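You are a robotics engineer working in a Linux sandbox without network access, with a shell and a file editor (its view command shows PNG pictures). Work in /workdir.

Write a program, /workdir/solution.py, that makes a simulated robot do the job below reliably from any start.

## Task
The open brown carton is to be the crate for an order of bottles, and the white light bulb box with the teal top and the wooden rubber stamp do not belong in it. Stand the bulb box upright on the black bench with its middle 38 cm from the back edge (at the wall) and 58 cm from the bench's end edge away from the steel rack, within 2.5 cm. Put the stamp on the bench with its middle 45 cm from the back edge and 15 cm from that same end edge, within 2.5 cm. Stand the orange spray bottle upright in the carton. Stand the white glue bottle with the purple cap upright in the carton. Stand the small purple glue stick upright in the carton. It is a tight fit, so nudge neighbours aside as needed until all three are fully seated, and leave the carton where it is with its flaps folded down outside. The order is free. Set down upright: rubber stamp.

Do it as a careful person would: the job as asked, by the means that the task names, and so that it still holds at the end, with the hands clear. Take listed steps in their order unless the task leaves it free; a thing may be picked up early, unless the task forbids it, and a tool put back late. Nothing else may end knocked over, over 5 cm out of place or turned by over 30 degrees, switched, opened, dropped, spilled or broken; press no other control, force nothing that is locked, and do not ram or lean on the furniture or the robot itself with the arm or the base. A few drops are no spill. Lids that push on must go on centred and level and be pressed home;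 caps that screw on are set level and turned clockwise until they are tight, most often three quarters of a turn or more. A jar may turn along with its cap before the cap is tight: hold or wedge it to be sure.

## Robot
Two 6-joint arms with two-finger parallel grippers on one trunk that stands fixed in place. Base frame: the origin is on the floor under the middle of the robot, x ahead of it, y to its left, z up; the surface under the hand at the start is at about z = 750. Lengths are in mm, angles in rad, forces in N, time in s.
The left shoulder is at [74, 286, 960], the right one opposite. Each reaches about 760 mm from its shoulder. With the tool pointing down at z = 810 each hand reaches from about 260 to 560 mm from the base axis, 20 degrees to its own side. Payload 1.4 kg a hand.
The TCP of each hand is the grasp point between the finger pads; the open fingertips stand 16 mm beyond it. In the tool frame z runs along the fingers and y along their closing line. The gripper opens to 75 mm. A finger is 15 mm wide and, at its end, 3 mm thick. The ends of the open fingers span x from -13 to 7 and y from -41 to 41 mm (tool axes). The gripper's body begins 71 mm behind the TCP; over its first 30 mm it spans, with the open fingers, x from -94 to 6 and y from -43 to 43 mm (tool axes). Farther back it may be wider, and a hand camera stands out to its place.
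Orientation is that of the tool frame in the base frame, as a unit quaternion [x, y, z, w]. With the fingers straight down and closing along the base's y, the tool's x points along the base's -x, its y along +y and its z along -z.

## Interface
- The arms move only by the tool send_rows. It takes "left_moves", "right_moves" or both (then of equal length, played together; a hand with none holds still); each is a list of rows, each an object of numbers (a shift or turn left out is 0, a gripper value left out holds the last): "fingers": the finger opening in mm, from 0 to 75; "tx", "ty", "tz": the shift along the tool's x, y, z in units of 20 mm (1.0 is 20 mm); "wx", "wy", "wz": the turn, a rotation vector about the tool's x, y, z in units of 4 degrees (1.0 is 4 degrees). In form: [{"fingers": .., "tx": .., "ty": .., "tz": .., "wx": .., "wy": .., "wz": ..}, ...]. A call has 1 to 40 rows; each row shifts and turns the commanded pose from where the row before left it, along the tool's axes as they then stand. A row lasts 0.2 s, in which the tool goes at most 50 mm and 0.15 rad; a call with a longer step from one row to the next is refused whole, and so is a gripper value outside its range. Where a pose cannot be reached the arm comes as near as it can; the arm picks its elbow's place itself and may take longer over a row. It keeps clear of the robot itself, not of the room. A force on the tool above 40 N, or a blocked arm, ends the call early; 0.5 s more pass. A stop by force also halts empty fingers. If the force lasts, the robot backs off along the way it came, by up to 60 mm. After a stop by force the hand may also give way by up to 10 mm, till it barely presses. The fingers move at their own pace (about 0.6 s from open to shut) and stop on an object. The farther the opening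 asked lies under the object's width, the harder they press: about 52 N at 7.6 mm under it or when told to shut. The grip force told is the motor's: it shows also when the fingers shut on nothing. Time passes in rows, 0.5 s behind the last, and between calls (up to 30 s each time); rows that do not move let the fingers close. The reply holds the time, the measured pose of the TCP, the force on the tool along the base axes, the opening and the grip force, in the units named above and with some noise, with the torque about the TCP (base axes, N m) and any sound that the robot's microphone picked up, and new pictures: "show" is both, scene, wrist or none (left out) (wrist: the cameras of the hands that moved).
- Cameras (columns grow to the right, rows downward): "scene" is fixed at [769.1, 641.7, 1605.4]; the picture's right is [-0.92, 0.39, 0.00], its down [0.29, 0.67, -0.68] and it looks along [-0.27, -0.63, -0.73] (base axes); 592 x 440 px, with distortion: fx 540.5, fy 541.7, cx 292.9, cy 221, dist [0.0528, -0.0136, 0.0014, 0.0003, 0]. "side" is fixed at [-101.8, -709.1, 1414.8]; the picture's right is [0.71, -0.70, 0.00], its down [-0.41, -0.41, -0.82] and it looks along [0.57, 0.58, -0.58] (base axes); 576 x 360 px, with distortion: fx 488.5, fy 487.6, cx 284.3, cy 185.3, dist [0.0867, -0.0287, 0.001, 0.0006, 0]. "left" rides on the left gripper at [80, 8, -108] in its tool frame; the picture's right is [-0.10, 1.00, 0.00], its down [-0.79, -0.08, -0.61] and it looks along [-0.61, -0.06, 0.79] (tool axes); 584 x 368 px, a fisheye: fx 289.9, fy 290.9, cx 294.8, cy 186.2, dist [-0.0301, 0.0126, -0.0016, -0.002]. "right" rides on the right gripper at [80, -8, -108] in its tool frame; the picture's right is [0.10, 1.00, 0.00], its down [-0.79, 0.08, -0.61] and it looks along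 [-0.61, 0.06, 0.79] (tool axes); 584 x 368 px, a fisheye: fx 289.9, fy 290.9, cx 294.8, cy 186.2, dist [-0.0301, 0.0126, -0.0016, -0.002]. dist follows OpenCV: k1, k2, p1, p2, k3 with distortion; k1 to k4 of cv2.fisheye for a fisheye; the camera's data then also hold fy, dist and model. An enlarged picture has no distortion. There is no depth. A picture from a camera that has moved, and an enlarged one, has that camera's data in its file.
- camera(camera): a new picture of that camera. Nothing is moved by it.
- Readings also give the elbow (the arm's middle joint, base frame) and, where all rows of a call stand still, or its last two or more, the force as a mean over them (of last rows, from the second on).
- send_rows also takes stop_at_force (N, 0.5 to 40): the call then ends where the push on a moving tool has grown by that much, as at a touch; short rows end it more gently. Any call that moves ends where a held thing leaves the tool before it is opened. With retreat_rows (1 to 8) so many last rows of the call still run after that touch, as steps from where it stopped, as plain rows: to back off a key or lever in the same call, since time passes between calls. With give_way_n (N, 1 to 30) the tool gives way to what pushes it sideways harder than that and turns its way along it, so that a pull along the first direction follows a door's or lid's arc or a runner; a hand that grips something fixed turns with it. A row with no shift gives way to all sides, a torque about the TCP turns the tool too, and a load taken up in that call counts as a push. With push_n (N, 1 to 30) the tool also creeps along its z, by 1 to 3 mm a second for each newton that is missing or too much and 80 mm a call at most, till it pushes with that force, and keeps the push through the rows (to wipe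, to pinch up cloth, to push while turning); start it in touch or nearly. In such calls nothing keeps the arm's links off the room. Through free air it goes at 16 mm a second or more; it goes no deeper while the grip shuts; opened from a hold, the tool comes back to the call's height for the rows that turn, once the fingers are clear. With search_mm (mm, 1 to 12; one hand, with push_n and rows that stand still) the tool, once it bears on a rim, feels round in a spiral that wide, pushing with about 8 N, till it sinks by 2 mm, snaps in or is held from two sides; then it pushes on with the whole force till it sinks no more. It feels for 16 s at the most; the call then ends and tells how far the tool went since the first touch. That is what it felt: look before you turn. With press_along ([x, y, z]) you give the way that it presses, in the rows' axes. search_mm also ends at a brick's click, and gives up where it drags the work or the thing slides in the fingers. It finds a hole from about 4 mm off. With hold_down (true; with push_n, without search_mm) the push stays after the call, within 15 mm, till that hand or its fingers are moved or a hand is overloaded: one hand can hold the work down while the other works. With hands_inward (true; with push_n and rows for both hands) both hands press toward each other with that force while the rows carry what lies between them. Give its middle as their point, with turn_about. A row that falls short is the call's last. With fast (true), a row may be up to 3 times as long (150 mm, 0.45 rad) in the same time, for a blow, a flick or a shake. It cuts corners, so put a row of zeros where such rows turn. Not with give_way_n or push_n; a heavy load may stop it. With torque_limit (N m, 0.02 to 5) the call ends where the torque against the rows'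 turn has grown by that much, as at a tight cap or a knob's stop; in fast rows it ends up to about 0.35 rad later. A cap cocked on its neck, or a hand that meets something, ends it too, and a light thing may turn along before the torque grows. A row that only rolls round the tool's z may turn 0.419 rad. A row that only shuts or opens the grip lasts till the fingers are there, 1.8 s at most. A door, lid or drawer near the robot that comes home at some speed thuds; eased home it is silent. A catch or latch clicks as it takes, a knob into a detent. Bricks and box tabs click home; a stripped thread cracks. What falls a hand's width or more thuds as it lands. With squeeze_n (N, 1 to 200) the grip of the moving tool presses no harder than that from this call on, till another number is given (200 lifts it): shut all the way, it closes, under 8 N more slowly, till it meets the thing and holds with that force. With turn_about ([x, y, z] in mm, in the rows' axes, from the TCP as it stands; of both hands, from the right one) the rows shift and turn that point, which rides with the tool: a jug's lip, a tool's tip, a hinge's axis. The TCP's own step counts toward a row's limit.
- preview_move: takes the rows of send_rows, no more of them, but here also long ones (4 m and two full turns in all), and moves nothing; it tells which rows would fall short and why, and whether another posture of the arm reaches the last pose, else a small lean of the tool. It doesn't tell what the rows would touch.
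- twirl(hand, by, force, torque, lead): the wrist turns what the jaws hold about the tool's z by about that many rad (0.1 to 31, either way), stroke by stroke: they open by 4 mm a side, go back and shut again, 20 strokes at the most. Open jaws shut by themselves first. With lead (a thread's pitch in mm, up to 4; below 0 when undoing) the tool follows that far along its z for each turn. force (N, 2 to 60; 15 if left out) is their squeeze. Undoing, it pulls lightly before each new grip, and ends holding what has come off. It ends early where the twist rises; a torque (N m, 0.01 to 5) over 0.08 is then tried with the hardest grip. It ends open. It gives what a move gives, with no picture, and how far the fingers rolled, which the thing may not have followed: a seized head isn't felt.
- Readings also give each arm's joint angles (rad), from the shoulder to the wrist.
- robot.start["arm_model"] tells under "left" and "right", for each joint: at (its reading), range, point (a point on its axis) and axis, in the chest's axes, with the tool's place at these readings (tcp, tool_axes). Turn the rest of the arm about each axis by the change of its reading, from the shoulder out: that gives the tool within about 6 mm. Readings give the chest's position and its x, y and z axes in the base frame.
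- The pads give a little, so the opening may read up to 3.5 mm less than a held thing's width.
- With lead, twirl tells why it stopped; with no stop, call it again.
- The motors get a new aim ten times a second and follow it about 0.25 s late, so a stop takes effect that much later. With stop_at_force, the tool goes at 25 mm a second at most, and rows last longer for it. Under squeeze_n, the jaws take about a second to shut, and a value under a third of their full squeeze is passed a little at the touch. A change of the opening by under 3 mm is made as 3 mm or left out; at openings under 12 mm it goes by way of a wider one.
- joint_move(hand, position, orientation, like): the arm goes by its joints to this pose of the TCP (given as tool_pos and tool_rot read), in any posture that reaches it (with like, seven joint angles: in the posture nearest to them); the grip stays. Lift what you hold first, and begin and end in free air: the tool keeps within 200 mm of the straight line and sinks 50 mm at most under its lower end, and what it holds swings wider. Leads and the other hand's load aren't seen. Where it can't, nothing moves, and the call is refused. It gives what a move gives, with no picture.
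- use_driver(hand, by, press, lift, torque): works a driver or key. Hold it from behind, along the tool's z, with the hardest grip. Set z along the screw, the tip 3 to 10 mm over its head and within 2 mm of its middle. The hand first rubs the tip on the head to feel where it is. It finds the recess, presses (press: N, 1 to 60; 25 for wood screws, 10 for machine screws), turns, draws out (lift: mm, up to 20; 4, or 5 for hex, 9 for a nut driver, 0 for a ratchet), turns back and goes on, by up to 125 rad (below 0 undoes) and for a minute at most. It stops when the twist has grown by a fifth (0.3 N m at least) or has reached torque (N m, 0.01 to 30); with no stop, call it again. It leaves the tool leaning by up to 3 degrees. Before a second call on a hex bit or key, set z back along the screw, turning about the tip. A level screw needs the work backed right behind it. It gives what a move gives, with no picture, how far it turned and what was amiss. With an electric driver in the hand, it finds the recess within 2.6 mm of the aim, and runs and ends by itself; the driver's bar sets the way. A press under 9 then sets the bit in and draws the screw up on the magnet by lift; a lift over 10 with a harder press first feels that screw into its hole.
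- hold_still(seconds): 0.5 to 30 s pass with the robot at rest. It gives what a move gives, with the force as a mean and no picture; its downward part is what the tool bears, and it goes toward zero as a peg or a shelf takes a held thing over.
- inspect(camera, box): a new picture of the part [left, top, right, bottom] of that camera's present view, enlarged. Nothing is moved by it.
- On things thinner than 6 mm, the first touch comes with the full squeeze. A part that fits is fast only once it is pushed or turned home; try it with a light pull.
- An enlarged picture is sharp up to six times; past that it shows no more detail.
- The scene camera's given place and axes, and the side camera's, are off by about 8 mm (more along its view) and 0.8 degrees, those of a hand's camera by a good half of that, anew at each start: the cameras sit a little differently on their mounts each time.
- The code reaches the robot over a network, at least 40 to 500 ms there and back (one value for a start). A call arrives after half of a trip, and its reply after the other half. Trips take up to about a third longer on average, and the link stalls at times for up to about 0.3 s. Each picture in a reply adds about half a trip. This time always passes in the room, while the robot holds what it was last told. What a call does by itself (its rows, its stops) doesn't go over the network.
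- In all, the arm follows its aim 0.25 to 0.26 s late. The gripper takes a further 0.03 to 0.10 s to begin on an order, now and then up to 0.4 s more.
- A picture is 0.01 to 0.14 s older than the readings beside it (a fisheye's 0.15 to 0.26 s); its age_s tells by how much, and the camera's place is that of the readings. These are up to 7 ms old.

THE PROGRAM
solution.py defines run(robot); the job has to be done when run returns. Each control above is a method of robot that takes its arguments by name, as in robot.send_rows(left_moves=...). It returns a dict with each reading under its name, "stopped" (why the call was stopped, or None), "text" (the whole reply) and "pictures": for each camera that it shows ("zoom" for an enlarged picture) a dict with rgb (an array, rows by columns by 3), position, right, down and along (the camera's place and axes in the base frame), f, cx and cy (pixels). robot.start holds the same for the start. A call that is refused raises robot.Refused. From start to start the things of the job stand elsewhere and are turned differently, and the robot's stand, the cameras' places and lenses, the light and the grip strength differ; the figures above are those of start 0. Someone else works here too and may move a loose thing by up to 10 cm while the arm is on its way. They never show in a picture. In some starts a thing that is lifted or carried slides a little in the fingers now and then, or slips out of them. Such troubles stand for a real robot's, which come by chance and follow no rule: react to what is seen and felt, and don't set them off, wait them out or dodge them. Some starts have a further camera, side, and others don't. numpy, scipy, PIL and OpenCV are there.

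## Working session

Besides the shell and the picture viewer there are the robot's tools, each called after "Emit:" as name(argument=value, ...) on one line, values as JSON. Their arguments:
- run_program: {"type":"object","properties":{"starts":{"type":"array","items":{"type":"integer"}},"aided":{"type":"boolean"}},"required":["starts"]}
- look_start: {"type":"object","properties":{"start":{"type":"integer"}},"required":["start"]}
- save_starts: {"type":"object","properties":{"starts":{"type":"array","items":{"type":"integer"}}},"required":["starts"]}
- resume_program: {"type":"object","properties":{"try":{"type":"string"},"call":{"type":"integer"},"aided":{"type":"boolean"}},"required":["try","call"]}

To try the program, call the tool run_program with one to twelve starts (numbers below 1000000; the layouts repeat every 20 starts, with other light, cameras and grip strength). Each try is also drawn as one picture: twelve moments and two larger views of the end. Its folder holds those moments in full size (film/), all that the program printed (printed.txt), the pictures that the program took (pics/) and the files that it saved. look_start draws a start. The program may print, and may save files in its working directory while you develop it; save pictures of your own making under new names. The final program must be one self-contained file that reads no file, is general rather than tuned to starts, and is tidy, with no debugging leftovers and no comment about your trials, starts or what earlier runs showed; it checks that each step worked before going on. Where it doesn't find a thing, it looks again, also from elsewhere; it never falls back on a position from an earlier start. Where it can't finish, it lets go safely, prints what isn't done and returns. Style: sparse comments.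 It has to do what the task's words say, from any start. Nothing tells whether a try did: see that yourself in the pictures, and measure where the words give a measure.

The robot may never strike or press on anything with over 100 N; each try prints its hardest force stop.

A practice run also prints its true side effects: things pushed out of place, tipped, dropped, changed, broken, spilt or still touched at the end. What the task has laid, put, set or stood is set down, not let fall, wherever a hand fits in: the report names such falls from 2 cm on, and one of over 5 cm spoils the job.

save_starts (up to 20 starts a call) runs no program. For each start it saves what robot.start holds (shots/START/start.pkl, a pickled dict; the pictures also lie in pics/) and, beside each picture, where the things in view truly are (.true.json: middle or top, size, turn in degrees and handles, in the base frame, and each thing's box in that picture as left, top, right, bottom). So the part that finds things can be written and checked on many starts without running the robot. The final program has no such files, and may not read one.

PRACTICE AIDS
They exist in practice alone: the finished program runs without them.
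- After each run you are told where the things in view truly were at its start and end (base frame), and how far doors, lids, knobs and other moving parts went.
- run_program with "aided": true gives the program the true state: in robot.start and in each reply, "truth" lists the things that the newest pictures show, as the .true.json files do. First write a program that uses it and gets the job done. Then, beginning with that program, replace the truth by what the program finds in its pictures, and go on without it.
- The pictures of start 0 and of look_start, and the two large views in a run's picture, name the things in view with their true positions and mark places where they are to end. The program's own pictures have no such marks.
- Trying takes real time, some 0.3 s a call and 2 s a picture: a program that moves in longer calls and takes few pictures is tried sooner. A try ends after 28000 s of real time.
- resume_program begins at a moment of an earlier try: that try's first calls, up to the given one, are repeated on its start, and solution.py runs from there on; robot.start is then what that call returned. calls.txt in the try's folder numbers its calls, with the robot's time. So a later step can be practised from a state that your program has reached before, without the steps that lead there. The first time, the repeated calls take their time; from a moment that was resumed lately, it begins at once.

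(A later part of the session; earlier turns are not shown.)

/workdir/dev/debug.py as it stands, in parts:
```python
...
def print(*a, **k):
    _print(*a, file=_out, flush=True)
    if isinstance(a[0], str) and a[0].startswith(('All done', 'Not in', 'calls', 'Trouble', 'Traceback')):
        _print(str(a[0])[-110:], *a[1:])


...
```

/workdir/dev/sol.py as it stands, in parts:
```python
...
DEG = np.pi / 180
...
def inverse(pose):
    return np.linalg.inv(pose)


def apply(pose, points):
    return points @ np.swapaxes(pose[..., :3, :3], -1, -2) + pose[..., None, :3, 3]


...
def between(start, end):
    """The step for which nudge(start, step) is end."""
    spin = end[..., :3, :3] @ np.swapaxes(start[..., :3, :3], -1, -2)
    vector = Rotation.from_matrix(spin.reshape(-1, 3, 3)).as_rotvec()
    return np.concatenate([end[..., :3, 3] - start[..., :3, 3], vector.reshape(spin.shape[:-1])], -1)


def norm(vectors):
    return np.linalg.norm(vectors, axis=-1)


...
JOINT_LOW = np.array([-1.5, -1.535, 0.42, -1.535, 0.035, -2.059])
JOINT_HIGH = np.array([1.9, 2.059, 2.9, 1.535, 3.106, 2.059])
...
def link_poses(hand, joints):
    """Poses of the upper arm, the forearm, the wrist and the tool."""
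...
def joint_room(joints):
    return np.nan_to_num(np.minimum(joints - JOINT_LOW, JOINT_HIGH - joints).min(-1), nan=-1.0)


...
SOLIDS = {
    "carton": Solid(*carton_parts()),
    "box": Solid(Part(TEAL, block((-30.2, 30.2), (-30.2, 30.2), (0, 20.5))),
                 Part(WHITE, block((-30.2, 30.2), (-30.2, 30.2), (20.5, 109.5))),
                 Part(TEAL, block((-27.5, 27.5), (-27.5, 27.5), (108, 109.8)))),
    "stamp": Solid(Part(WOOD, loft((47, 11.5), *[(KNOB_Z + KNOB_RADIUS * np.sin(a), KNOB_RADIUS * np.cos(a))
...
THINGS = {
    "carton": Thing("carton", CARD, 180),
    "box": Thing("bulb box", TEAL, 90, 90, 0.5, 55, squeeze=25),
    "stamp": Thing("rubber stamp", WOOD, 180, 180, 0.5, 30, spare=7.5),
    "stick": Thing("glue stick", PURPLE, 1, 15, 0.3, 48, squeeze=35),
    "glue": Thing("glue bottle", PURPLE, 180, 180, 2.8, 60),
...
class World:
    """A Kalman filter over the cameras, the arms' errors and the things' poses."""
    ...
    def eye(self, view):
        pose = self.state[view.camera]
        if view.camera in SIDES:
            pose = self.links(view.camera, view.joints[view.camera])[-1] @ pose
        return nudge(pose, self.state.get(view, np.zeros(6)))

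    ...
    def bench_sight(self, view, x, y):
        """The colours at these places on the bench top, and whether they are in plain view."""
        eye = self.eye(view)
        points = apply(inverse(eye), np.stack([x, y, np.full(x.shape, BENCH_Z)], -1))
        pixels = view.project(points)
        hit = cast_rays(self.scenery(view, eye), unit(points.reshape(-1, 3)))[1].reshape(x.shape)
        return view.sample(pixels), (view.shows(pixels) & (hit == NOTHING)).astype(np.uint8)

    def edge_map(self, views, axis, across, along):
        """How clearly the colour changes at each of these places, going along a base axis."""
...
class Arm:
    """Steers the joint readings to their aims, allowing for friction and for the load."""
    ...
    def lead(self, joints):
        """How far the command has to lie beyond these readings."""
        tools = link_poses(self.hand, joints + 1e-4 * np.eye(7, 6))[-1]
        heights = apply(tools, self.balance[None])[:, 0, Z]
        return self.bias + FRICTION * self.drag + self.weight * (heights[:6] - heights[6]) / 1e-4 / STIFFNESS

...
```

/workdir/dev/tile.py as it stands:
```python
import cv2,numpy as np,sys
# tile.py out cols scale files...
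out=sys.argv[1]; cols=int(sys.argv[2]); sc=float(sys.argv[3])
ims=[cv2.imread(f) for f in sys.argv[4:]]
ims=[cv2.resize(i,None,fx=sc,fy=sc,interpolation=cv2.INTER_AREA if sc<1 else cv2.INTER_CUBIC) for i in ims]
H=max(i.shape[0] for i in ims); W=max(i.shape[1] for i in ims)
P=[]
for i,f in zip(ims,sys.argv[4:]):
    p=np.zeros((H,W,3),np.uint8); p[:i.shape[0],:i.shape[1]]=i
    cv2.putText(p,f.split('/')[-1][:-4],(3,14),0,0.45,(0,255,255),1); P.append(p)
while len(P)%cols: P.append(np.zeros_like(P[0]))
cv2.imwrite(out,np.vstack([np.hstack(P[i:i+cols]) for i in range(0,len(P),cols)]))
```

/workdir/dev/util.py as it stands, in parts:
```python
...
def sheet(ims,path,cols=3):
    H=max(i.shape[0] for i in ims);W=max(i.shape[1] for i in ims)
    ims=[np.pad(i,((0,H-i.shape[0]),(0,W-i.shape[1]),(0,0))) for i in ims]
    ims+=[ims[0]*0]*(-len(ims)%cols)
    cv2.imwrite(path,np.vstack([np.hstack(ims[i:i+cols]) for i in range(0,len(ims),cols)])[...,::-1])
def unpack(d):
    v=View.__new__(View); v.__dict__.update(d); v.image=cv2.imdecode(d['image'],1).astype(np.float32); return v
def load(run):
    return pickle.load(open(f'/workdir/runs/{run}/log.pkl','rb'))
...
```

```bash
cd /workdir && cut -c1-260 runs/010_start58/log.txt | grep -v 'glide miss' | head -120
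```

```text
   guess carton [532. -11. 750.] 45 0 share 0.92 score 0.59
   guess carton [557.  22. 750.] 45 0 share 0.92 score 0.59
   guess carton [559.  48. 750.] 158 0 share 0.42 score 0.21
   guess carton [552.  46. 750.] 0 0 share 0.26 score 0.13
   guess carton [542.  20. 750.] 158 0 share 0.31 score 0.15
   guess carton [578.  61. 750.] 112 0 share 0.32 score 0.16
   guess carton [533.  15. 750.] 0 0 share 0.3 score 0.14
   guess carton [557.  19. 750.] 112 0 share 0.24 score 0.09
   guess spray [367. 273. 750.] -135 0 share 0.85 score 0.43
   guess spray [357. 267. 750.] 45 0 share 0.63 score 0.23
   guess spray [379. 270. 750.] -90 0 share 0.86 score 0.43
   guess spray [381. 269. 750.] 90 0 share 0.64 score 0.23
   guess spray [369. 296. 750.] 90 0 share 0.64 score 0.23
   guess spray [330. 258. 750.] 0 0 share 0.25 score 0.05
   guess spray [355. 293. 750.] 180 0 share 0.32 score 0.09
   guess spray [408. 283. 750.] 158 0 share 0.31 score 0.06
   guess glue [577. -69. 750.] 112 0 share 0.33 score 0.02
   guess glue [575. -75. 750.] 68 0 share 0.27 score 0.04
   guess glue [569. -82. 750.] 23 0 share 0.26 score 0.07
   guess glue [605. -75. 750.] 68 0 share 0.32 score 0.09
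   guess glue [568. -82. 750.] 158 0 share 0.29 score 0.06
   guess glue [605. -75. 750.] 0 0 share 0.34 score 0.1
   guess glue [605. -75. 750.] 135 0 share 0.34 score 0.09
   guess glue [ 526. -274.  750.] 0 0 share 0.81 score 0.26
   guess stick [ 594. -124.  750.] 0 0 share 0.92 score 0.66
   guess stick [ 533. -331.  750.] 0 0 share 0 score 0.0
   guess box [523. -25. 753.] 0 0 share 0.72 score 0.37
   guess box [523. -25. 753.] 68 0 share 0.72 score 0.37
   guess stamp [570.  27. 753.] 46 0 share 0.58 score 0.21
   guess stamp [570.  27. 753.] 91 0 share 0.67 score 0.26
   guess stamp [570.  27. 753.] 136 0 share 0.76 score 0.24
   guess stamp [570.  27. 753.] -179 0 share 0.68 score 0.14
   guess stamp [359. 288. 750.] 68 0 share 0.6 score 0.35
   guess stamp [351. 290. 750.] 23 0 share 0.59 score 0.34
   guess stamp [351. 293. 750.] 158 0 share 0 score 0.0
   guess stamp [352. 286. 750.] 112 0 share 0 score 0.0
   look ['left'] {'carton': 0.82, 'box': 0.78, 'stick': 0.93, 'spray': 0.8}
   look ['left'] {'carton': 0.82, 'box': 0.91, 'stick': 0.83, 'glue': 0.82}
   look ['left'] {'carton': 0.74, 'box': 0.84, 'glue': 0.84, 'spray': 0.92}
   look ['left'] {'carton': 0.86, 'box': 0.87, 'stick': 0.85, 'spray': 0.87}
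   look ['left'] {'carton': 0.85, 'box': 0.88, 'glue': 0.89}
   look ['right'] {'carton': 0.83, 'box': 0.88, 'stick': 0.93, 'glue': 0.75, 'spray': 0.82}
   look ['right'] {'carton': 0.75, 'box': 0.86, 'stick': 0.9, 'glue': 0.89, 'spray': 0.68}
   look ['right'] {'carton': 0.86, 'box': 0.8, 'stick': 0.86, 'glue': 0.82, 'spray': 0.7}
   look ['right'] {'carton': 0.88, 'box': 0.81, 'stick': 0.86, 'glue': 0.85, 'spray': 0.76}
   look ['right'] {'carton': 0.82, 'box': 0.45, 'stick': 0.87, 'glue': 0.93, 'spray': 0.38}
   bench 559.9999999999999 399.00000000000006 0.5 scores 23.9 24.0
   look ['scene', 'side', 'left', 'right'] {'carton': 0.87, 'box': 0.7, 'stick': 0.91, 'glue': 0.87, 'spray': 0.88}
   #1 call 36 t=132 carton@[530.   0.] 45.0 off [12.7  8.5] | box [-0.  -0.6  0.6] y0 l0.6/0 | stamp [-205.6  246.6   -3. ] y-43 l0.1/0 | stick [1.4 1.7 0.1] y0 l0.1/0 | glue [ 3.   1.1 -0. ] y2 l0.2/0 | spray [-2.5 -2.   0.1] y1 l0.1/0
   look ['scene', 'side', 'left', 'right'] {'carton': 0.87, 'box': 0.69, 'stick': 0.89, 'glue': 0.86, 'spray': 0.88}
   #2 call 40 t=132 carton@[530.   0.] 45.0 off [12.3  8.6] | box [-0.3 -1.   0.6] y0 l0.6/0 | stamp [-205.7  246.1   -3. ] y-42 l0.1/0 | stick [1.5 1.9 0.1] y0 l0.1/0 | glue [ 3.3  1.3 -0.1] y2 l0.2/0 | spray [-2.6 -2.3  0.1] y1 l0.1/0
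PLAN box right  14.0 1.0 tilt 50 [ 12.   0. 103.] [ 725. -171.  750.] 0
   look ['scene', 'side', 'right'] {'carton': 0.89, 'box': 0.86, 'stick': 0.95, 'glue': 0.83, 'spray': 0.88}
   #3 call 46 t=149 carton@[530.   0.] 45.0 off [12.1  9.7] | box [-0.1  0.   0.5] y1 l0.7/0
   look ['scene', 'side', 'right'] {'carton': 0.89, 'box': 0.79, 'stick': 0.95, 'spray': 0.87}
   #4 call 51 t=155 carton@[530.   0.] 45.0 off [12.1  9.7] | box [-0.1 -0.1  0.5] y1 l0.7/0
   look ['scene', 'side', 'right'] {'carton': 0.87, 'box': 0.58, 'stick': 0.95, 'spray': 0.87}
   #5 call 55 t=158 carton@[530.   0.] 45.0 off [12.1  9.8] | box [-0.3 -0.1  0.5] y1 l0.8/0
   shut 58.1
   look ['scene', 'side', 'right'] {'carton': 0.87, 'stick': 0.94, 'glue': 0.73}
   held 0.88
   #6 call 61 t=169 carton@[530.   0.] 45.0 off [12.2  9.8] | box [ 0.2 -0.1  1.3] y0 l0.8/0
   look ['scene', 'side', 'right'] {'carton': 0.95, 'stick': 0.93, 'glue': 0.89}
   held 0.92
   #7 call 66 t=178 carton@[530.   0.] 45.0 off [12.1  9.7] | box [ 2.2  0.8 -1.3] y-0 l11.5/12
   look ['scene', 'side', 'right'] {'carton': 0.95, 'stick': 0.93, 'glue': 0.89}
   held 0.92
   #8 call 70 t=186 carton@[530.   0.] 45.0 off [12.1  9.7] | box [ 2.   1.1 -0.1] y0 l1.6/2
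   look ['scene', 'side', 'right'] {'carton': 0.94, 'stick': 0.94, 'glue': 0.88}
   held 0.95
   #9 call 75 t=190 carton@[530.   0.] 45.0 off [12.   9.7] | box [4.  4.5 0.4] y0 l0.4/0
   down [ 3.1 -0.3  0.5] 0.2 0.4
   look ['scene', 'side', 'right'] {'carton': 0.96, 'box': 0.97, 'stick': 0.94, 'glue': 0.88}
   #10 call 80 t=198 carton@[530.   0.] 45.0 off [12.9 10.4] | box [ 1.7  2.  -0.1] y0 l0.2/0
   look ['scene', 'side', 'left', 'right'] {'carton': 0.89, 'box': 0.91, 'stick': 0.92, 'glue': 0.86, 'spray': 0.87}
   #11 call 86 t=209 carton@[530.   0.] 45.0 off [13.1  9.9] | box [ 1.4  2.6 -0. ] y0 l0.2/0 | stamp [-205.8  245.6   -3. ] y-41 l0.1/0 | stick [1.4 1.5 0.1] y0 l0.1/0 | glue [ 3.1  0.3 -0.2] y2 l0.3/0 | spray [-3.  -2.   0.1] y0 l0.1/0
PLAN stick right  0.7 3.4 tilt 40 [ 0.  0. 86.] [555. -13. 753.] 0
   look ['scene', 'side', 'right'] {'carton': 0.88, 'box': 0.95, 'stick': 0.91, 'glue': 0.94, 'spray': 0.61}
   #12 call 92 t=223 carton@[530.   0.] 45.0 off [13.  10.6] | stick [1.5 0.8 0.2] y0 l0.1/0
   look ['scene', 'side', 'right'] {'carton': 0.88, 'box': 0.93, 'stick': 0.91, 'glue': 0.89, 'spray': 0.63}
   #13 call 96 t=227 carton@[530.   0.] 45.0 off [13.  10.9] | stick [1.4 0.6 0.1] y0 l0.1/0
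   look ['scene', 'side', 'right'] {'carton': 0.87, 'box': 0.91, 'stick': 0.91, 'glue': 0.83, 'spray': 0.8}
   #14 call 100 t=230 carton@[530.   0.] 45.0 off [12.8 10.8] | stick [1.5 0.6 0.1] y0 l0.1/0
   shut 23.6
   look ['scene', 'side', 'right'] {'carton': 0.9, 'box': 0.94, 'glue': 0.89, 'spray': 0.64}
   held 0.95
   #15 call 106 t=238 carton@[530.   0.] 45.0 off [12.9 10.8] | stick [ 2.5  0.7 -0.2] y0 l1.0/1
   look ['scene', 'side', 'right'] {'carton': 0.88, 'box': 0.96, 'glue': 0.84, 'spray': 0.88}
   held 0.95
   #16 call 111 t=248 carton@[530.   0.] 45.0 off [12.8 10.9] | stick [0.8 0.7 0.6] y0 l13.0/13
   look ['scene', 'side', 'right'] {'carton': 0.87, 'box': 0.96, 'glue': 0.88, 'spray': 0.88}
   held 0.96
   #17 call 115 t=251 carton@[530.   0.] 45.0 off [12.9 10.7] | stick [ 1.2 -0.1  0.1] y0 l10.1/10
   look ['scene', 'side', 'right'] {'carton': 0.87, 'box': 0.96, 'glue': 0.84, 'spray': 0.87}
   held 0.96
   #18 call 119 t=255 carton@[530.   0.] 45.0 off [12.9 10.8] | stick [0.7 0.  0.2] y0 l3.7/4
   look ['scene', 'side', 'right'] {'carton': 0.84, 'box': 0.94, 'glue': 0.84, 'spray': 0.87}
   held 0.72
   held or [np.float64(0.73), np.float64(0.71), np.float64(0.75), np.float64(0.75)]
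   #19 call 123 t=259 carton@[530.   0.] 45.0 off [12.9 10.8] | stick [-0.1  0.2 -1. ] y0 l0.1/1
   look ['scene', 'side', 'right'] {'carton': 0.84, 'box': 0.96, 'glue': 0.88, 'spray': 0.88}
   held 0.65
   held or [np.float64(0.57), np.float64(0.67), np.float64(0.61), np.float64(0.61)]
   #20 call 128 t=264 carton@[530.   0.] 45.0 off [13. 11.] | stick [ 0.5 -0.3 -1.6] y0 l1.1/2
   down [ 8.7  1.5 15.2] 14.7 1.2
   look ['scene', 'side', 'right'] {'carton': 0.84, 'box': 0.96, 'glue': 0.88, 'spray': 0.87}
   held 0.7
   held or [np.float64(0.74), np.float64(0.72), np.float64(0.73), np.float64(0.73)]
   #21 call 132 t=267 carton@[531.   0.] 45.0 off [12.2 11. ] | stick [ 1.9 -1.5 -2.1] y0 l2.1/2
   down [10.8  1.1 14.7] 14.0 2.1
   look ['scene', 'side', 'right'] {'carton': 0.84, 'box': 0.96, 'glue': 0.9, 'spray': 0.88}
   held 0.63
   held or [np.float64(0.59), np.float64(0.65), np.float64(0.55), np.float64(0.55)]
   #22 call 136 t=269 carton@[531.   0.] 45.0 off [12.3 11.1] | stick [ 1.1 -1.2 -0.8] y0 l2.2/2
   look ['scene', 'side', 'right'] {'carton': 0.88, 'box': 0.95, 'glue': 0.84, 'spray': 0.88}
   held 0.96
   #23 call 140 t=275 carton@[531.   0.] 45.0 off [12.4 11.2] | stick [1.4 0.1 1.4] y0 l5.3/5
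   look ['scene', 'side', 'right'] {'carton': 0.87, 'box': 0.97, 'glue': 0.86, 'spray': 0.88}
   held 0.96
   #24 call 144 t=278 carton@[531.   0.] 45.0 off [12.4 11.3] | stick [0.9 0.1 1.5] y0 l4.7/5
```

```bash
cd /workdir && awk '/PLAN stick/{f=1} /PLAN glue/{f=0} f' runs/010_start43/log.txt | grep -v "   look " | sed 's/carton@.*off/off/; s/np.float64//g' | cut -c1-150 | head -120
```

```text
PLAN stick right  0.9 3.5 tilt 0 [ 0.  0. 86.] [415.  29. 753.] 0
   #21 call 134 t=323 off [-4.   7.7] | stick [-1.2 -0.4 -0. ] y0 l0.3/0
   glide miss [1.6 0.2 0.6] bias [ 0.02  0.02  0.41 -0.19 -0.13 -0.01]
   #22 call 138 t=327 off [-4.   7.6] | stick [-1.2 -0.6 -0. ] y0 l0.3/0
   glide miss [0.8 0.1 0.7] bias [ 0.03  0.08  0.21 -0.07 -0.14  0.01]
   #23 call 142 t=332 off [-4.1  7.5] | stick [-1.2 -0.7 -0. ] y0 l0.3/0
   shut 23.6
   held 0.96
   #24 call 148 t=342 off [-4.1  7.5] | stick [-1.5 -1.1 -0.9] y0 l0.7/0
   held 0.95
   #25 call 153 t=355 off [-4.  8.] | stick [ 1.  -0.4  0. ] y0 l11.7/12
   glide miss [2.2 1.2 0.3] bias [ 0.02  0.06  0.21 -0.13  0.08  0.15]
   held 0.94
   #26 call 157 t=359 off [-4.   7.9] | stick [ 1.4 -1.1 -0.3] y0 l9.5/10
   glide miss [-2.6 -0.6 -1.4] bias [ 0.1   0.04  0.38 -0.05  0.09  0.26]
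   held 0.94
   #27 call 161 t=365 off [-4.   7.9] | stick [ 0.5 -1.3 -0.5] y0 l4.0/4
   glide miss [-0.   0.4 -0.8] bias [ 0.11 -0.13  0.55 -0.53  0.14  0.26]
   held 0.84
   #28 call 166 t=372 off [-4.   7.9] | stick [ 0.5 -0.8 -0.6] y0 l0.6/0
   held 0.42
   held or [(0.68), (0.4), (0.64), (0.64)]
   #29 call 171 t=378 off [-4.   7.9] | stick [-1.3 -5.6 -1.5] y0 l11.1/1
   down [ -0.  -16.1  -0.1] -2.4 11.1
   held 0.67
   held or [(0.66), (0.62), (0.67), (0.67)]
   #30 call 175 t=383 off [-3.9  7.9] | stick [-1.  -4.6 -1.7] y0 l12.1/1
   held 0.94
   #31 call 179 t=392 off [-3.9  7.9] | stick [ 0.  -4.5 -0.7] y0 l11.0/12
   held 0.95
   #32 call 183 t=397 off [-3.9  7.8] | stick [ 1.4 -3.1 -0.2] y0 l12.2/12
   glide miss [-1.   0.6 -4.6] bias [ 0.15  0.08 -0.06 -0.11 -0.1   0.18]
   held 0.94
   #33 call 187 t=401 off [-3.9  7.8] | stick [ 0.5 -1.9 -0.1] y0 l10.6/11
   glide miss [4.3 4.3 4.9] bias [ 0.15  0.   -0.39 -0.28 -0.09  0.16]
   held 0.94
   #34 call 194 t=412 off [-3.9  7.9] | stick [-0.3 -0.9 -0.3] y0 l1.9/2
   glide miss [-0.4 -2.4 -0.9] bias [ 0.08  0.17 -0.56  0.03 -0.02  0.21]
   held 0.88
   #35 call 198 t=417 off [-3.9  8. ] | stick [ 0.6 -0.2  0. ] y0 l1.0/1
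   held 0.7
   held or [(0.71), (0.77), (0.77), (0.79)]
   #36 call 203 t=423 off [-3.9  8. ] | stick [-0.8 -4.  -1.2] y0 l12.3/1
   down [ -0.7 -12.5   0.4] -2.1 12.3
   held 0.85
   #37 call 207 t=428 off [-3.8  7.9] | stick [-0.7 -4.5 -1.9] y0 l12.7/1
   held 0.95
   #38 call 211 t=436 off [-3.8  7.9] | stick [ 0.  -4.2 -0.4] y0 l11.0/12
   held 0.93
   #39 call 215 t=442 off [-3.8  7.8] | stick [ 0.3 -3.  -0.1] y0 l12.4/12
   glide miss [0.1 0.4 0.7] bias [ 0.06 -0.22 -0.28 -0.25 -0.14  0.29]
   held 0.94
   #40 call 221 t=449 off [-3.8  7.8] | stick [ 0.9 -0.8 -0.3] y0 l9.5/10
   glide miss [-0.9 -1.7 -2.3] bias [ 0.11 -0.02 -0.17 -0.12 -0.07  0.33]
   held 0.95
   #41 call 227 t=458 off [-3.9  7.8] | stick [ 0.3 -0.8  0.2] y0 l3.7/4
   glide miss [-0.2 -0.5 -0.1] bias [ 0.17  0.12 -0.38  0.12  0.1   0.42]
   held 0.89
   #42 call 231 t=463 off [-3.8  7.9] | stick [-0.2 -0.5  0. ] y0 l1.1/1
   held 0.73
   held or [(0.82)]
   #43 call 236 t=469 off [-3.9  8. ] | stick [-0.3 -4.6 -0.5] y0 l11.7/1
   down [ -0.7 -14.9   1. ] -1.4 11.6
   held 0.81
   held or [(0.79)]
   #44 call 240 t=473 off [-3.9  8.1] | stick [-0.2 -3.7  1.1] y0 l11.9/1
   held 0.91
   #45 call 244 t=481 off [-3.8  8. ] | stick [ 0.7 -5.8 -0. ] y0 l10.4/11
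Trouble: the glue stick did not go down.
   held 0.94
   #46 call 247 t=481 off [-3.8  8. ] | stick [ 0.7 -3.1 -0.1] y0 l11.2/11
   held 0.93
   #47 call 252 t=495 off [-3.9  7.7] | stick [-1.3  0.2 -0. ] y0 l1.0/1
   glide miss [-0.9  0.6 -0.9] bias [ 0.16 -0.06 -0.2   0.14 -0.24  0.05]
   held 0.97
   #48 call 256 t=501 off [-3.8  7.7] | stick [-0.5  0.7  0.2] y0 l0.2/0
   held 0.97
   #49 call 261 t=506 off [-3.9  7.7] | stick [-1.6  1.  -0.9] y0 l0.2/0
   down [ 0.1  0.9 -0.1] -0.2 0.2
   #50 call 266 t=516 off [-3.9  7.8] | stick [-1.2  0.7  0.2] y0 l0.2/0
   #51 call 271 t=525 off [-3.8  7.8] | box [-0.3 -1.8 -0.3] y-1 l0.2/0 | stamp [ 0.8 -1.1 -0.8] y1 l0.5/0 | stick [-1.4  0.8  0.3] y0 l0.2/0 | glue [
PLAN stick right  0.4 4.2 tilt 0 [ 0.  0. 76.] [404.  18. 753.] 0
   #52 call 276 t=539 off [-4.   7.8] | stick [-1.2  0.7  0.3] y0 l0.3/0
   glide miss [ 2.2 -0.1  1.3] bias [ 0.27  0.05  0.03 -0.26  0.16  0.29]
   #53 call 280 t=544 off [-3.9  7.9] | stick [-1.2  0.5  0.2] y0 l0.3/0
   glide miss [1.6 0.1 1.1] bias [ 0.17  0.05 -0.15 -0.14  0.01  0.04]
   #54 call 284 t=549 off [-3.9  7.9] | stick [-1.1  0.7  0.2] y0 l0.3/0
   shut 23.6
   held 0.93
   #55 call 290 t=560 off [-3.8  7.9] | stick [-1.3  0.3 -0.8] y0 l0.8/1
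   held 0.97
   #56 call 295 t=572 off [-3.9  8.2] | stick [0.4 0.5 0.9] y0 l12.1/12
   glide miss [ 1.1  0.7 -0.5] bias [ 0.09  0.18 -0.24 -0.19 -0.17  0.16]
   held 0.97
   #57 call 299 t=577 off [-3.9  8.2] | stick [ 0.5 -0.1  1.4] y0 l9.9/10
   glide miss [3.7 0.6 1.7] bias [ 0.09  0.06 -0.59 -0.04  0.01  0.13]
   held 0.97
   #58 call 306 t=587 off [-3.9  8.2] | stick [ 0.1 -0.  -0.3] y0 l3.0/3
   glide miss [-0.9  0.8 -1.1] bias [ 0.08  0.42 -1.08  0.37 -0.2   0.1 ]
   held 0.9
   #59 call 310 t=593 off [-3.9  8.3] | stick [ 0.5 -0.8 -0.3] y0 l0.7/1
   held 0.69
   held or [(0.86)]
   #60 call 315 t=599 off [-3.8  8.3] | stick [-0.7  4.5  3.4] y0 l7.2/1
   down [-0.9 13.3  4.2] 2.8 7.1
   held 0.81
   held or [(0.77)]
   #61 call 319 t=603 off [-3.9  8.3] | stick [-1.2  4.9  2.5] y0 l7.5/1
   down [-1.3 13.9  3.3] 1.8 7.4
   held 0.83
   #62 call 323 t=607 off [-3.9  7.4] | stick [-1.1  6.1  2.2] y0 l7.8/1
   held 0.97
   #63 call 327 t=615 off [-3.9  7.2] | stick [0.2 3.4 1.9] y0 l12.6/12
   held 0.97
   #64 call 331 t=620 off [-3.9  7.2] | stick [0.8 1.5 1.3] y0 l11.7/12
   glide miss [ 0.2 -1.  -3.7] bias [ 0.03  0.09 -0.32  0.08 -0.25  0.1 ]
   held 0.97
   #65 call 335 t=625 off [-3.9  7.3] | stick [-0.1  2.2  0.7] y0 l10.3/10
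   glide miss [-1.4 -0.9 -0.2] bias [ 0.07  0.18 -0.33  0.22 -0.3   0.03]
   held 0.97
```

```bash
cd /workdir && awk '/PLAN spray/{f=1} f' runs/010_start46/log.txt | grep -v "   look " | sed 's/carton@.*off/off/; s/np.float64//g' | cut -c1-170 | head -120
```

```text
PLAN spray right  1.3 1.9 tilt 75 [  0.   0. 209.] [501.  75. 753.] 0
   #68 call 370 t=585 off [2.1 2.2] | spray [ 1.   0.2 -0.3] y0 l0.4/0
   glide miss [ 0.9  1.1 -0.1] bias [-0.2   0.6  -0.45  0.15 -0.16 -0.02]
   #69 call 374 t=588 off [2.1 2.3] | spray [ 1.1  0.2 -0.3] y1 l0.3/0
   glide miss [-1.  -0.1  1.6] bias [-0.15  0.24  0.05 -0.16 -0.    0.09]
   #70 call 378 t=592 off [2.  2.4] | spray [ 1.   0.  -0.3] y0 l0.3/0
   shut 23.9
   STOP stopped in row 30 (right hand): the held thing left the tool; the commanded pose is now the measured one stopped in row 30 (right hand): the held thing left the t
Trouble: stopped in row 30 (right hand): the held thing left the tool; the commanded pose is now the measured one.
   #71 call 384 t=605 off [3.2 3.1] | spray [1.8 0.4 0.1] y1 l0.1/0
   #72 call 390 t=617 off [3.3 2.8] | box [-0.2 -1.7 -0. ] y-0 l0.1/0 | stamp [ 2.  -1.3 -0.9] y-0 l0.2/0 | stick [-0.1 -0.9 -0.4] y0 l0.1/0 | glue [ 0.7 -0.2 -0.3] y0 l0
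PLAN spray right  1.2 1.8 tilt 75 [  0.   0. 209.] [499.  79. 753.] 0
   #73 call 396 t=632 off [3.2 2.9] | spray [ 1.7  0.2 -0. ] y-0 l0.1/0
   glide miss [ 2.5 -0.2 -2.5] bias [-0.05  0.73 -0.38 -0.08 -0.18  0.19]
   #74 call 400 t=635 off [3.2 3. ] | spray [ 1.7  0.2 -0.1] y-0 l0.1/0
   glide miss [-0.2  0.3 -0.6] bias [-0.04  0.69 -0.16 -0.39 -0.15  0.31]
   #75 call 404 t=639 off [3.1 3.1] | spray [ 1.7  0.2 -0.1] y-0 l0.1/0
   shut 23.9
   held 0.66
   held or [(0.62), (0.67), (0.63), (0.63)]
   #76 call 410 t=652 off [3.2 3.1] | spray [ 4.2  1.2 -0. ] y-0 l10.7/11
   STOP stopped in row 18 (right hand): the arm was blocked; the commanded pose is now the measured one stopped in row 18 (right hand): the arm was blocked; the commanded
Trouble: stopped in row 18 (right hand): the arm was blocked; the commanded pose is now the measured one.
   held 0.74
   held or [(0.75), (0.75), (0.75), (0.75)]
   #77 call 414 t=660 off [3.1 3. ] | spray [2.4 1.2 0.2] y-1 l4.6/5
   held 0.74
   held or [(0.75), (0.74), (0.56), (0.56)]
   guess glue [448.  18. 753.] 119 0 share 0.77 score 0.56
   guess glue [448.  18. 753.] 119 0 share 0.72 score 0.55
   guess glue [448.  22. 753.] 112 0 share 0.69 score 0.53
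   guess glue [444.  22. 753.] 68 0 share 0.68 score 0.51
   guess glue [448.  21. 753.] 158 0 share 0.83 score 0.61
   guess glue [448.  21. 753.] 0 0 share 0.84 score 0.61
   guess glue [451.  21. 771.] -22 90 share 0.33 score 0.08
   guess glue [427. -42. 771.] 180 90 share 0.33 score 0.05
   guess glue [488. 236. 771.] -22 90 share 0.09 score 0.01
   guess glue [429. 247. 771.] 0 90 share 0.08 score 0.01
   #78 call 421 t=667 off [3.2 3.1] | spray [ 2.1  0.8 -0.1] y-1 l0.6/0
   glide miss [-0.1  2.1  1.1] bias [ 0.12 -0.28 -0.58 -0.15 -0.23  0.19]
   held 0.74
   held or [(0.74), (0.54), (0.54), (0.56)]
   #79 call 425 t=674 off [3.2 3. ] | spray [ 1.3 -0.  -0.3] y-1 l0.3/0
   held 0.76
   held or [(0.76)]
   #80 call 430 t=680 off [3.2 3. ] | spray [ 1.1 -0.3 -1.2] y-1 l0.5/1
   down [ 1.3  1.9 -0.3] -0.6 0.5
   #81 call 435 t=686 off [3.1 3. ] | spray [ 1.6 -0.3 -0.2] y-0 l0.2/0
   #82 call 441 t=698 off [3.1 2.7] | box [-0.1 -1.5  0. ] y-0 l0.0/0 | stamp [ 1.9 -1.3 -0.9] y0 l0.3/0 | stick [ 0.1 -0.6 -0.3] y0 l0.1/0 | glue [ 0.8 -0.2  0. ] y0 l0.
PLAN spray right  0.8 1.8 tilt 65 [  0.   0. 209.] [499.  79. 753.] 0
   #83 call 447 t=714 off [3. 3.] | spray [ 1.4 -0.3 -0.2] y-1 l0.2/0
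   glide miss [-0.5  1.8  3. ] bias [ 0.01 -0.2  -0.78  0.21 -0.25 -0.14]
   #84 call 451 t=717 off [3. 3.] | spray [ 1.4 -0.3 -0.2] y-1 l0.2/0
   glide miss [-0.4  0.3  2.8] bias [ 0.05 -0.32 -0.82  0.26 -0.18 -0.14]
   #85 call 455 t=720 off [3.  3.1] | spray [ 1.4 -0.2 -0.2] y-1 l0.2/0
   shut 23.9
   held 0.78
   held or [(0.78)]
   #86 call 461 t=728 off [3.1 3.1] | spray [ 2.4  0.1 -0.3] y-1 l1.0/1
   held 0.84
   #87 call 466 t=736 off [3.1 2.9] | spray [ 1.  -0.8 -0.8] y-0 l4.6/5
   glide miss [ 0.5  1.6 -0.7] bias [ 0.16 -0.4  -0.96  0.05 -0.23 -0.06]
   held 0.84
   #88 call 471 t=739 off [3.1 2.8] | spray [ 0.9 -0.9 -0.8] y-1 l5.0/5
   glide miss [-0.9 -0.6  0.5] bias [ 0.15 -0.3  -1.29  0.48 -0.24  0.  ]
   held 0.86
   #89 call 475 t=742 off [3.1 2.8] | spray [ 0.6 -0.2 -0.9] y-0 l2.0/2
   glide miss [ 0.7  2.3 -1.9] bias [ 0.23 -0.19 -1.18  0.12 -0.14  0.08]
   held 0.85
   #90 call 479 t=746 off [3.1 2.8] | spray [ 1.  -0.7 -1.8] y-0 l0.3/0
   held 0.88
   #91 call 484 t=751 off [3.1 2.7] | spray [ 0.5 -1.  -1.5] y-0 l0.1/0
   down [ 1.7  0.9 -0.6] -0.7 0.2
   #92 call 489 t=759 off [3.2 2.8] | spray [ 0.8 -1.  -1.1] y-0 l0.1/0
   #93 call 495 t=771 off [3.3 2.8] | box [-0.4 -1.6  0. ] y-0 l0.1/0 | stamp [ 1.7 -1.2 -0.8] y1 l0.3/0 | stick [-0.3 -0.6 -0.3] y0 l0.1/0 | glue [ 0.5 -0.1 -0.2] y0 l0.
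All done.
calls 495 pics 314 t 771 cpu 87
```

```bash
cd /workdir && ls runs/010_start46 | head; sed -n '410,414p' runs/010_start46/calls.txt | cut -c1-700; python dev/tile.py /tmp/t.png 1 0.9 runs/010_start43/look028.jpg runs/010_start43/look029.jpg runs/010_start43/look060.jpg
```

```text
calls.txt
film
film.png
log.pkl
log.txt
look001.jpg
look002.jpg
look003.jpg
look004.jpg
look005.jpg
410 652.7 s camera
411 660.1 s send_rows
412 660.2 s inspect
413 660.4 s inspect
414 660.6 s camera
```

View /tmp/t.png

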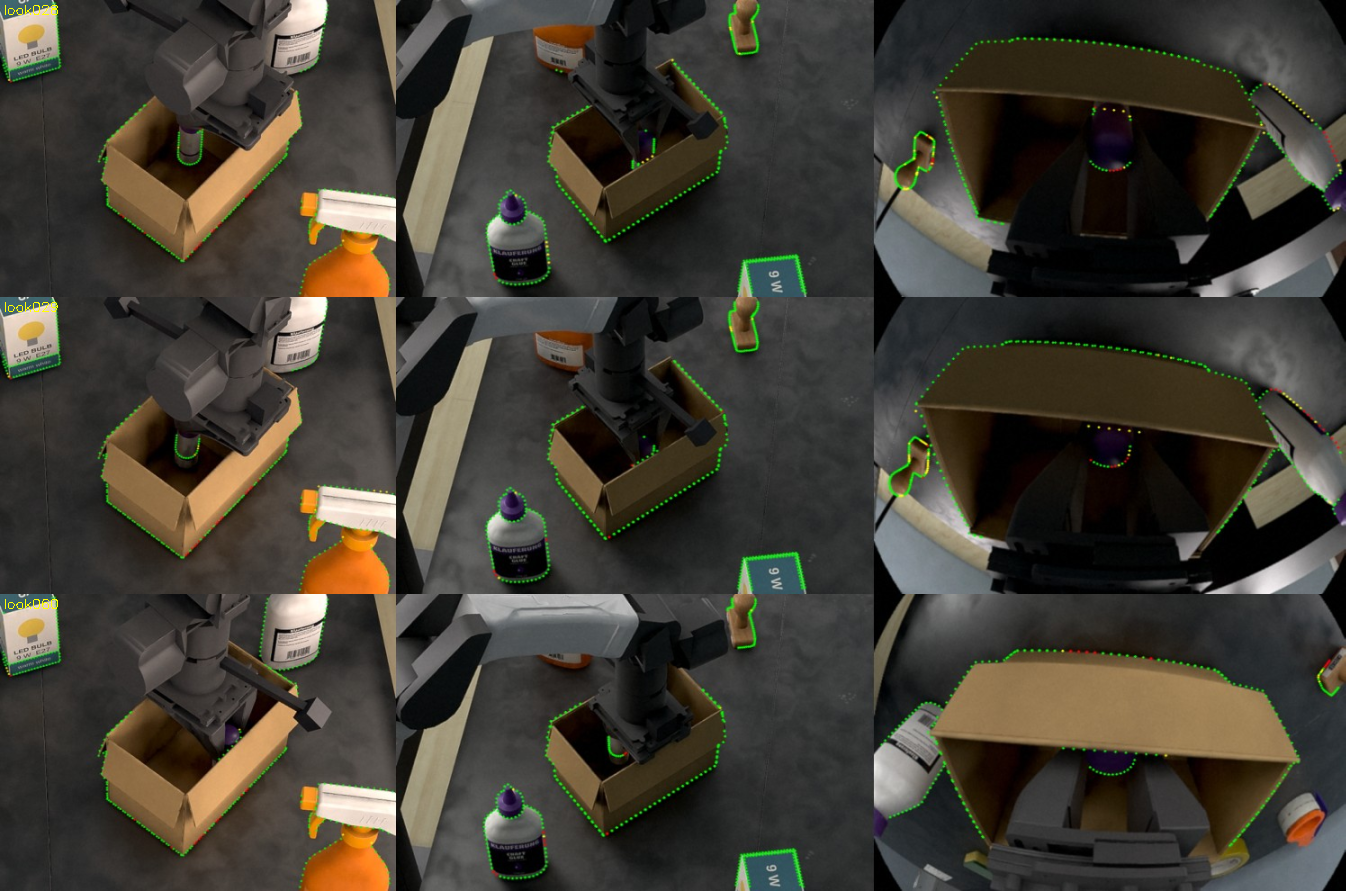

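```bash
cd /workdir && cat > /tmp/a.py <<'E'
import sys; sys.path.insert(0,'dev')
from util import *
L=load('010_start46')
for e in L:
    if e['n'] in (75,76,77,78,85,86,87):
        v=e['views'][0]; w=World(e['after'])
        j=v['joints']['right']; T=link_poses('right',j)
        print(e['n'],j,'room',round(joint_room(j),2),'tool',T[-1][:3,3],'wrist',T[2][:3,3],'elbow',T[1][:3,3])
print(JOINT_LOW,JOINT_HIGH)
E
python /tmp/a.py; python dev/tile.py /tmp/t.png 1 0.9 runs/010_start46/look076.jpg runs/010_start46/look077.jpg; grep -n "blocked" -B3 -A3 runs/010_start46/printed.txt | head
```

```text
75 [ 0.87  1.06  0.81  0.09  0.79 -0.31] room 0.39 tool [414.19 282.69 962.39] wrist [ 384.64   82.47 1076.61] elbow [ 221.64 -109.57 1089.98]
76 [ 0.85  0.77  1.35 -0.39  0.76 -0.26] room 0.73 tool [ 395.15  248.17 1003.24] wrist [ 354.46   32.5  1074.62] elbow [ 194.85 -147.73 1149.9 ]
77 [ 0.76  0.44  1.38 -0.04  1.52  0.03] room 0.96 tool [ 496.03  127.82 1101.42] wrist [ 339.07  -34.22 1194.98] elbow [ 156.43 -208.16 1198.52]
78 [ 1.    0.63  1.43 -0.24  1.53 -0.04] room 0.9 tool [ 402.23  243.04 1011.41] wrist [ 286.71   53.08 1112.59] elbow [ 154.5  -152.83 1173.78]
85 [ 1.01  0.76  1.24  0.02  1.53 -0.06] room 0.82 tool [398.2  250.21 958.55] wrist [ 297.46   81.46 1103.64] elbow [ 166.58 -128.78 1151.54]
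86 [ 1.01  0.74  1.1   0.19  1.53 -0.06] room 0.68 tool [ 399.9   249.9  1001.91] wrist [ 299.25   81.78 1147.78] elbow [ 165.35 -131.88 1154.6 ]
87 [0.88 0.49 1.11 0.51 2.35 0.41] room 0.7 tool [ 488.     53.   1104.11] wrist [ 309.22    1.48 1244.52] elbow [ 151.91 -188.82 1192.94]
[-1.5  -1.53  0.42 -1.53  0.04 -2.06] [1.9  2.06 2.9  1.53 3.11 2.06]
11-  return np.hstack([flat * np.sin(angle) / angle, np.cos(angle)])
12-
numpy/linalg/_linalg.py:2829: RuntimeWarning: overflow encountered in reduce
13-  return sqrt(add.reduce(s, axis=axis, keepdims=keepdims))
14:Trouble: stopped in row 18 (right hand): the arm was blocked; the commanded pose is now the measured one.
15-All done.
16-calls 495 pics 314 t 771 cpu 87
```

View /tmp/t.png

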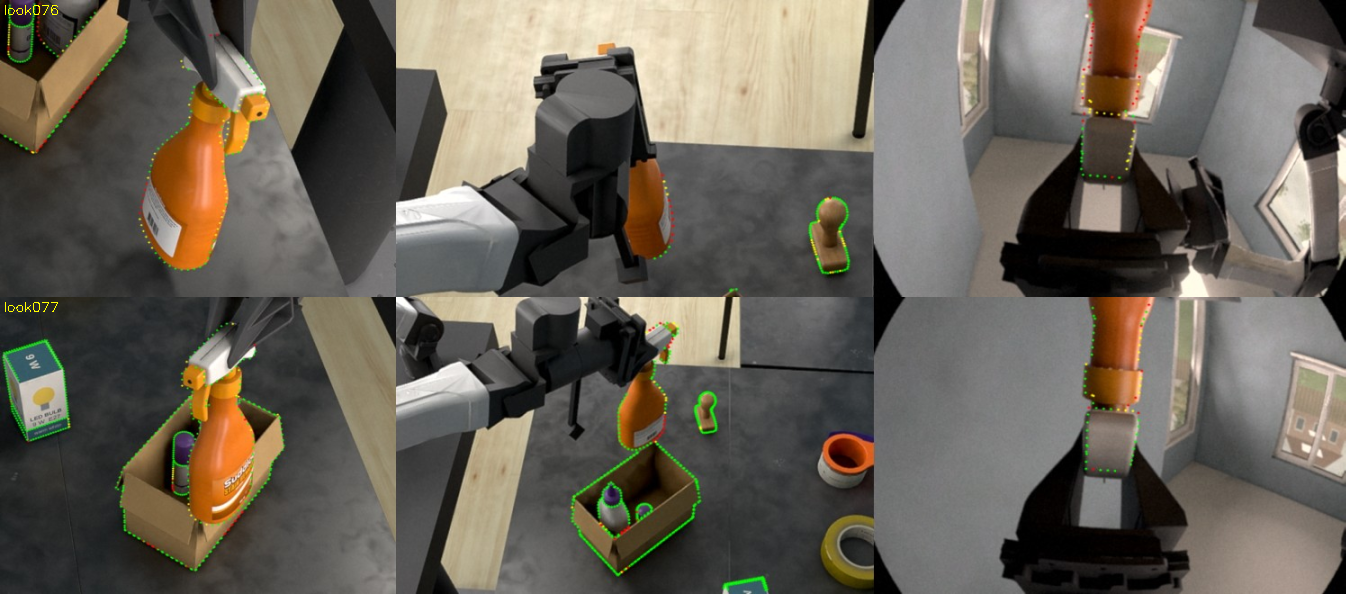

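```bash
cd /workdir && cat > /tmp/a.py <<'E'
import sys; sys.path.insert(0,'dev')
from util import *
for run in sys.argv[1:]:
  L=load(run); out=[]
  for e in L:
    h=e.get('hold')
    if h and h['name'] in('spray',):
        v=e['views'][0]; j=v['joints'][h['hand']]
        a=Arm.__new__(Arm); a.hand=h['hand']; a.bias=a.drag=np.zeros(6); a.weight=THINGS[h['name']].weight
        a.balance=(inverse(h['grip'])@[0,0,THINGS[h['name']].balance_z,1])[:3]
        d=between(link_poses(a.hand,j)[-1],link_poses(a.hand,j+a.lead(j))[-1])
        out.append(f"#{e['n']} {norm(d[:3]):.0f}mm {norm(d[3:])/DEG:.1f}")
  print(run,' | '.join(out))
E
python /tmp/a.py 010_start{46,27,33,42,43,45,48}
```

```text
010_start46 #76 64mm 11.6 | #77 69mm 11.4 | #78 69mm 11.0 | #79 69mm 10.9 | #80 70mm 11.0 | #86 64mm 10.2 | #87 46mm 8.8 | #88 46mm 8.8 | #89 46mm 8.3 | #90 45mm 7.8 | #91 46mm 7.9
010_start27 #64 26mm 5.5 | #65 33mm 6.7 | #66 33mm 6.6 | #67 35mm 6.8 | #68 38mm 7.0 | #69 38mm 6.8
010_start33 #46 26mm 5.5 | #47 49mm 10.1 | #48 48mm 9.8 | #49 44mm 8.3 | #50 43mm 7.6 | #51 43mm 7.7
010_start42 #64 28mm 5.8 | #65 30mm 7.0 | #66 30mm 6.7 | #67 28mm 6.0 | #68 29mm 5.8 | #69 29mm 5.7
010_start43 #85 27mm 5.9 | #86 31mm 6.5 | #87 33mm 6.6 | #88 34mm 6.5 | #89 36mm 6.6 | #90 36mm 6.6
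010_start45 #46 41mm 7.4 | #47 23mm 5.6 | #48 23mm 5.6 | #49 26mm 5.8 | #50 27mm 5.8 | #51 27mm 5.6
010_start48 #55 35mm 7.3 | #56 42mm 8.8 | #57 42mm 8.7 | #58 41mm 8.1 | #59 42mm 7.8 | #60 41mm 7.7
```

```bash
cd /workdir && cat > dev/events.py <<'E'
import sys; sys.path.insert(0,'/workdir/dev')
from util import *
for run in sys.argv[1:]:
    L=[e for e in load(run) if e['n']]; out=[]
    cams={v['camera'] for e in L for v in e['views']}
    for a,b in zip(L,L[1:]):
        held={e['hold']['name'] for e in (a,b) if e.get('hold')}
        for n in a['truth']:
            d=np.array(b['truth'][n]['centre'])-a['truth'][n]['centre']
            if n not in held and norm(d)>4: out.append(f"#{b['n']} {n} jumps {d.round()} (at {a['at']},{b['at']})")
        if a.get('hold') and b.get('hold') and a['hold']['name']==b['hold']['name']:
            d=between(inverse(a['hold']['grip']),inverse(b['hold']['grip']))
            n=a['hold']['name']
            ca,cb=[apply(inverse(e['hold']['grip']),SOLIDS[n].centre[None])[0] for e in (a,b)]
            if norm(cb-ca)>4 or norm(d[3:])>4*DEG: out.append(f"#{a['n']} {n} in hand {(cb-ca).round()} {(d[3:]/DEG).round()}")
    print(run,'side' in cams,*out,sep='\n   ')
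E
python dev/events.py 010_start{27,33,42,43,45,46,48,58}
```

```text
010_start27
   True
   #15 stamp in hand [-1.  0. -1.] [-4. -1. -9.]
   #65 spray in hand [6. 1. 3.] [-0.  1. -0.]
010_start33
   True
   #15 stamp in hand [ 1. -2. -0.] [17. -0. 34.]
010_start42
   True
   #7 box in hand [ 4. -0.  7.] [-1.  0.  0.]
010_start43
   True
   #7 box in hand [4. 0. 4.] [-0. -1. -0.]
   #8 box in hand [2. 0. 4.] [ 0. -2.  0.]
   #29 stick in hand [3. 4. 1.] [-9.  7. -4.]
   #31 stick in hand [ 1.  1. -1.] [ 9. -7. -2.]
   #36 stick in hand [2. 2. 1.] [-10.   7.  -6.]
   #38 stick in hand [ 2.  1. -1.] [ 9. -7. -2.]
   #43 stick in hand [3. 3. 0.] [-10.   6.   8.]
   #45 stick in hand [-0.  1.  4.] [ 9. -6. -1.]
   #60 stick in hand [ 6.  3. -3.] [-4.  5. -3.]
   #63 stick in hand [-1. -1.  1.] [ 4. -5.  1.]
010_start45
   True
   #15 stamp in hand [ 1. -0.  0.] [-18.  -1. -54.]
   #16 stamp in hand [-2.  3.  0.] [-4. -3. -3.]
   #17 stamp in hand [-1.  0. -1.] [ 0. -1.  6.]
010_start46
   True
   #6 box in hand [3. 1. 5.] [-0.  0.  1.]
   #47 stick in hand [-3. -3.  0.] [10. -8. -6.]
   #49 stick in hand [3. 2. 0.] [-11.   8.   4.]
   #71 spray jumps [-8. -5.  0.] (at spray,spray)
   #76 spray in hand [2. 4. 3.] [-0.  0.  1.]
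   #77 spray in hand [ 4.  1. -4.] [ 1.  2. -1.]
010_start48
   True
   #45 glue in hand [3. 0. 5.] [-1.  0. -1.]
010_start58
   True
```

```bash
cd /workdir && cat > /tmp/a.py <<'E'
import sys; sys.path.insert(0,'dev')
from util import *
sol.DEBUG=False
ims=[]
for run in ('010_start43','010_start42','010_start45'):
    L=load(run); e=[e for e in L if e['n']==0][0]; w=World(e['state'],e['cov']); V=[unpack(v) for v in e['views']]
    x,y=w.state['carton'][:2,3]
    across=np.arange(x+530,x+610,1.); along=np.arange(y-400,y+400,10)
    row=[]
    for v in V:
        g=np.meshgrid(across,along); c,seen=w.bench_sight(v,g[0],g[1])
        if seen.mean()>0.15:
            c=(c*seen[...,None]); c[:4,40]=[255,0,0]; c[-4:,40]=[255,0,0]
            row.append(cv2.resize(np.clip(c*1.3,0,255).astype(np.uint8),None,fx=1.6,fy=2,interpolation=cv2.INTER_LINEAR))
            m=w.edge_map([v],X,across,along); print(run,v.camera,w.eye(v)[:3,3].round(),'peak',across[m.sum(0).argmax()]-x, 'focal/px mm',round(norm(w.eye(v)[:3,3]-[x+570,y,750])**2/(w.eye(v)[2,3]-750)/290,1))
    ims.append(np.hstack(row))
sheet(ims,'/tmp/t.png',1)
E
python /tmp/a.py
```

```text
010_start43 left [ 106.  -76. 1093.] peak 560.0 focal/px mm 9.2
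010_start43 left [ 318.  174. 1135.] peak 561.0 focal/px mm 5.7
010_start43 left [ 108.  175. 1126.] peak 555.0 focal/px mm 8.8
010_start43 left [ 134.  367. 1099.] peak 554.0 focal/px mm 9.8
010_start43 left [ 133.  210. 1118.] peak 555.0 focal/px mm 8.6
010_start43 right [ 110.   42. 1181.] peak 557.0 focal/px mm 7.8
010_start43 right [ 299. -146. 1141.] peak 562.0 focal/px mm 5.8
010_start43 right [ 152. -216. 1103.] peak 554.0 focal/px mm 8.7
010_start43 right [ 430. -385. 1157.] peak 555.0 focal/px mm 5.4
010_start43 right [ 160. -322. 1100.] peak 555.0 focal/px mm 9.2
010_start42 left [ 339.  -47. 1116.] peak 565.9999999999999 focal/px mm 6.2
010_start42 left [ 133.  271. 1097.] peak 550.9999999999999 focal/px mm 9.8
010_start42 left [ 420.  287. 1100.] peak 565.9999999999999 focal/px mm 5.4
010_start42 left [ 162.  383. 1102.] peak 553.9999999999999 focal/px mm 9.7
010_start42 left [ 356.  193. 1106.] peak 564.9999999999999 focal/px mm 6.0
010_start42 right [ 146.  113. 1156.] peak 561.9999999999999 focal/px mm 8.3
010_start42 right [ 466.  -96. 1126.] peak 565.9999999999999 focal/px mm 4.7
010_start42 right [ 159. -230. 1069.] peak 555.9999999999999 focal/px mm 10.8
010_start42 right [ 119. -245. 1125.] peak 554.9999999999999 focal/px mm 10.3
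010_start42 right [ 312.  -89. 1118.] peak 563.9999999999999 focal/px mm 6.7
010_start45 left [  96. -103. 1089.] peak 560.0 focal/px mm 8.8
010_start45 left [ 241.  143. 1125.] peak 560.0 focal/px mm 6.4
010_start45 left [ 447.  228. 1098.] peak 565.0 focal/px mm 4.6
010_start45 left [ 149.  245. 1119.] peak 564.0 focal/px mm 8.3
010_start45 left [ 311.   64. 1120.] peak 562.0 focal/px mm 5.3
010_start45 right [ 121.    9. 1148.] peak 552.0 focal/px mm 7.5
010_start45 right [ 257. -215. 1143.] peak 561.0 focal/px mm 5.9
010_start45 right [ 101. -267. 1100.] peak 553.0 focal/px mm 8.9
010_start45 right [ 272. -137. 1118.] peak 557.0 focal/px mm 5.7
010_start45 right [ 411. -425. 1142.] peak 561.0 focal/px mm 5.2
```

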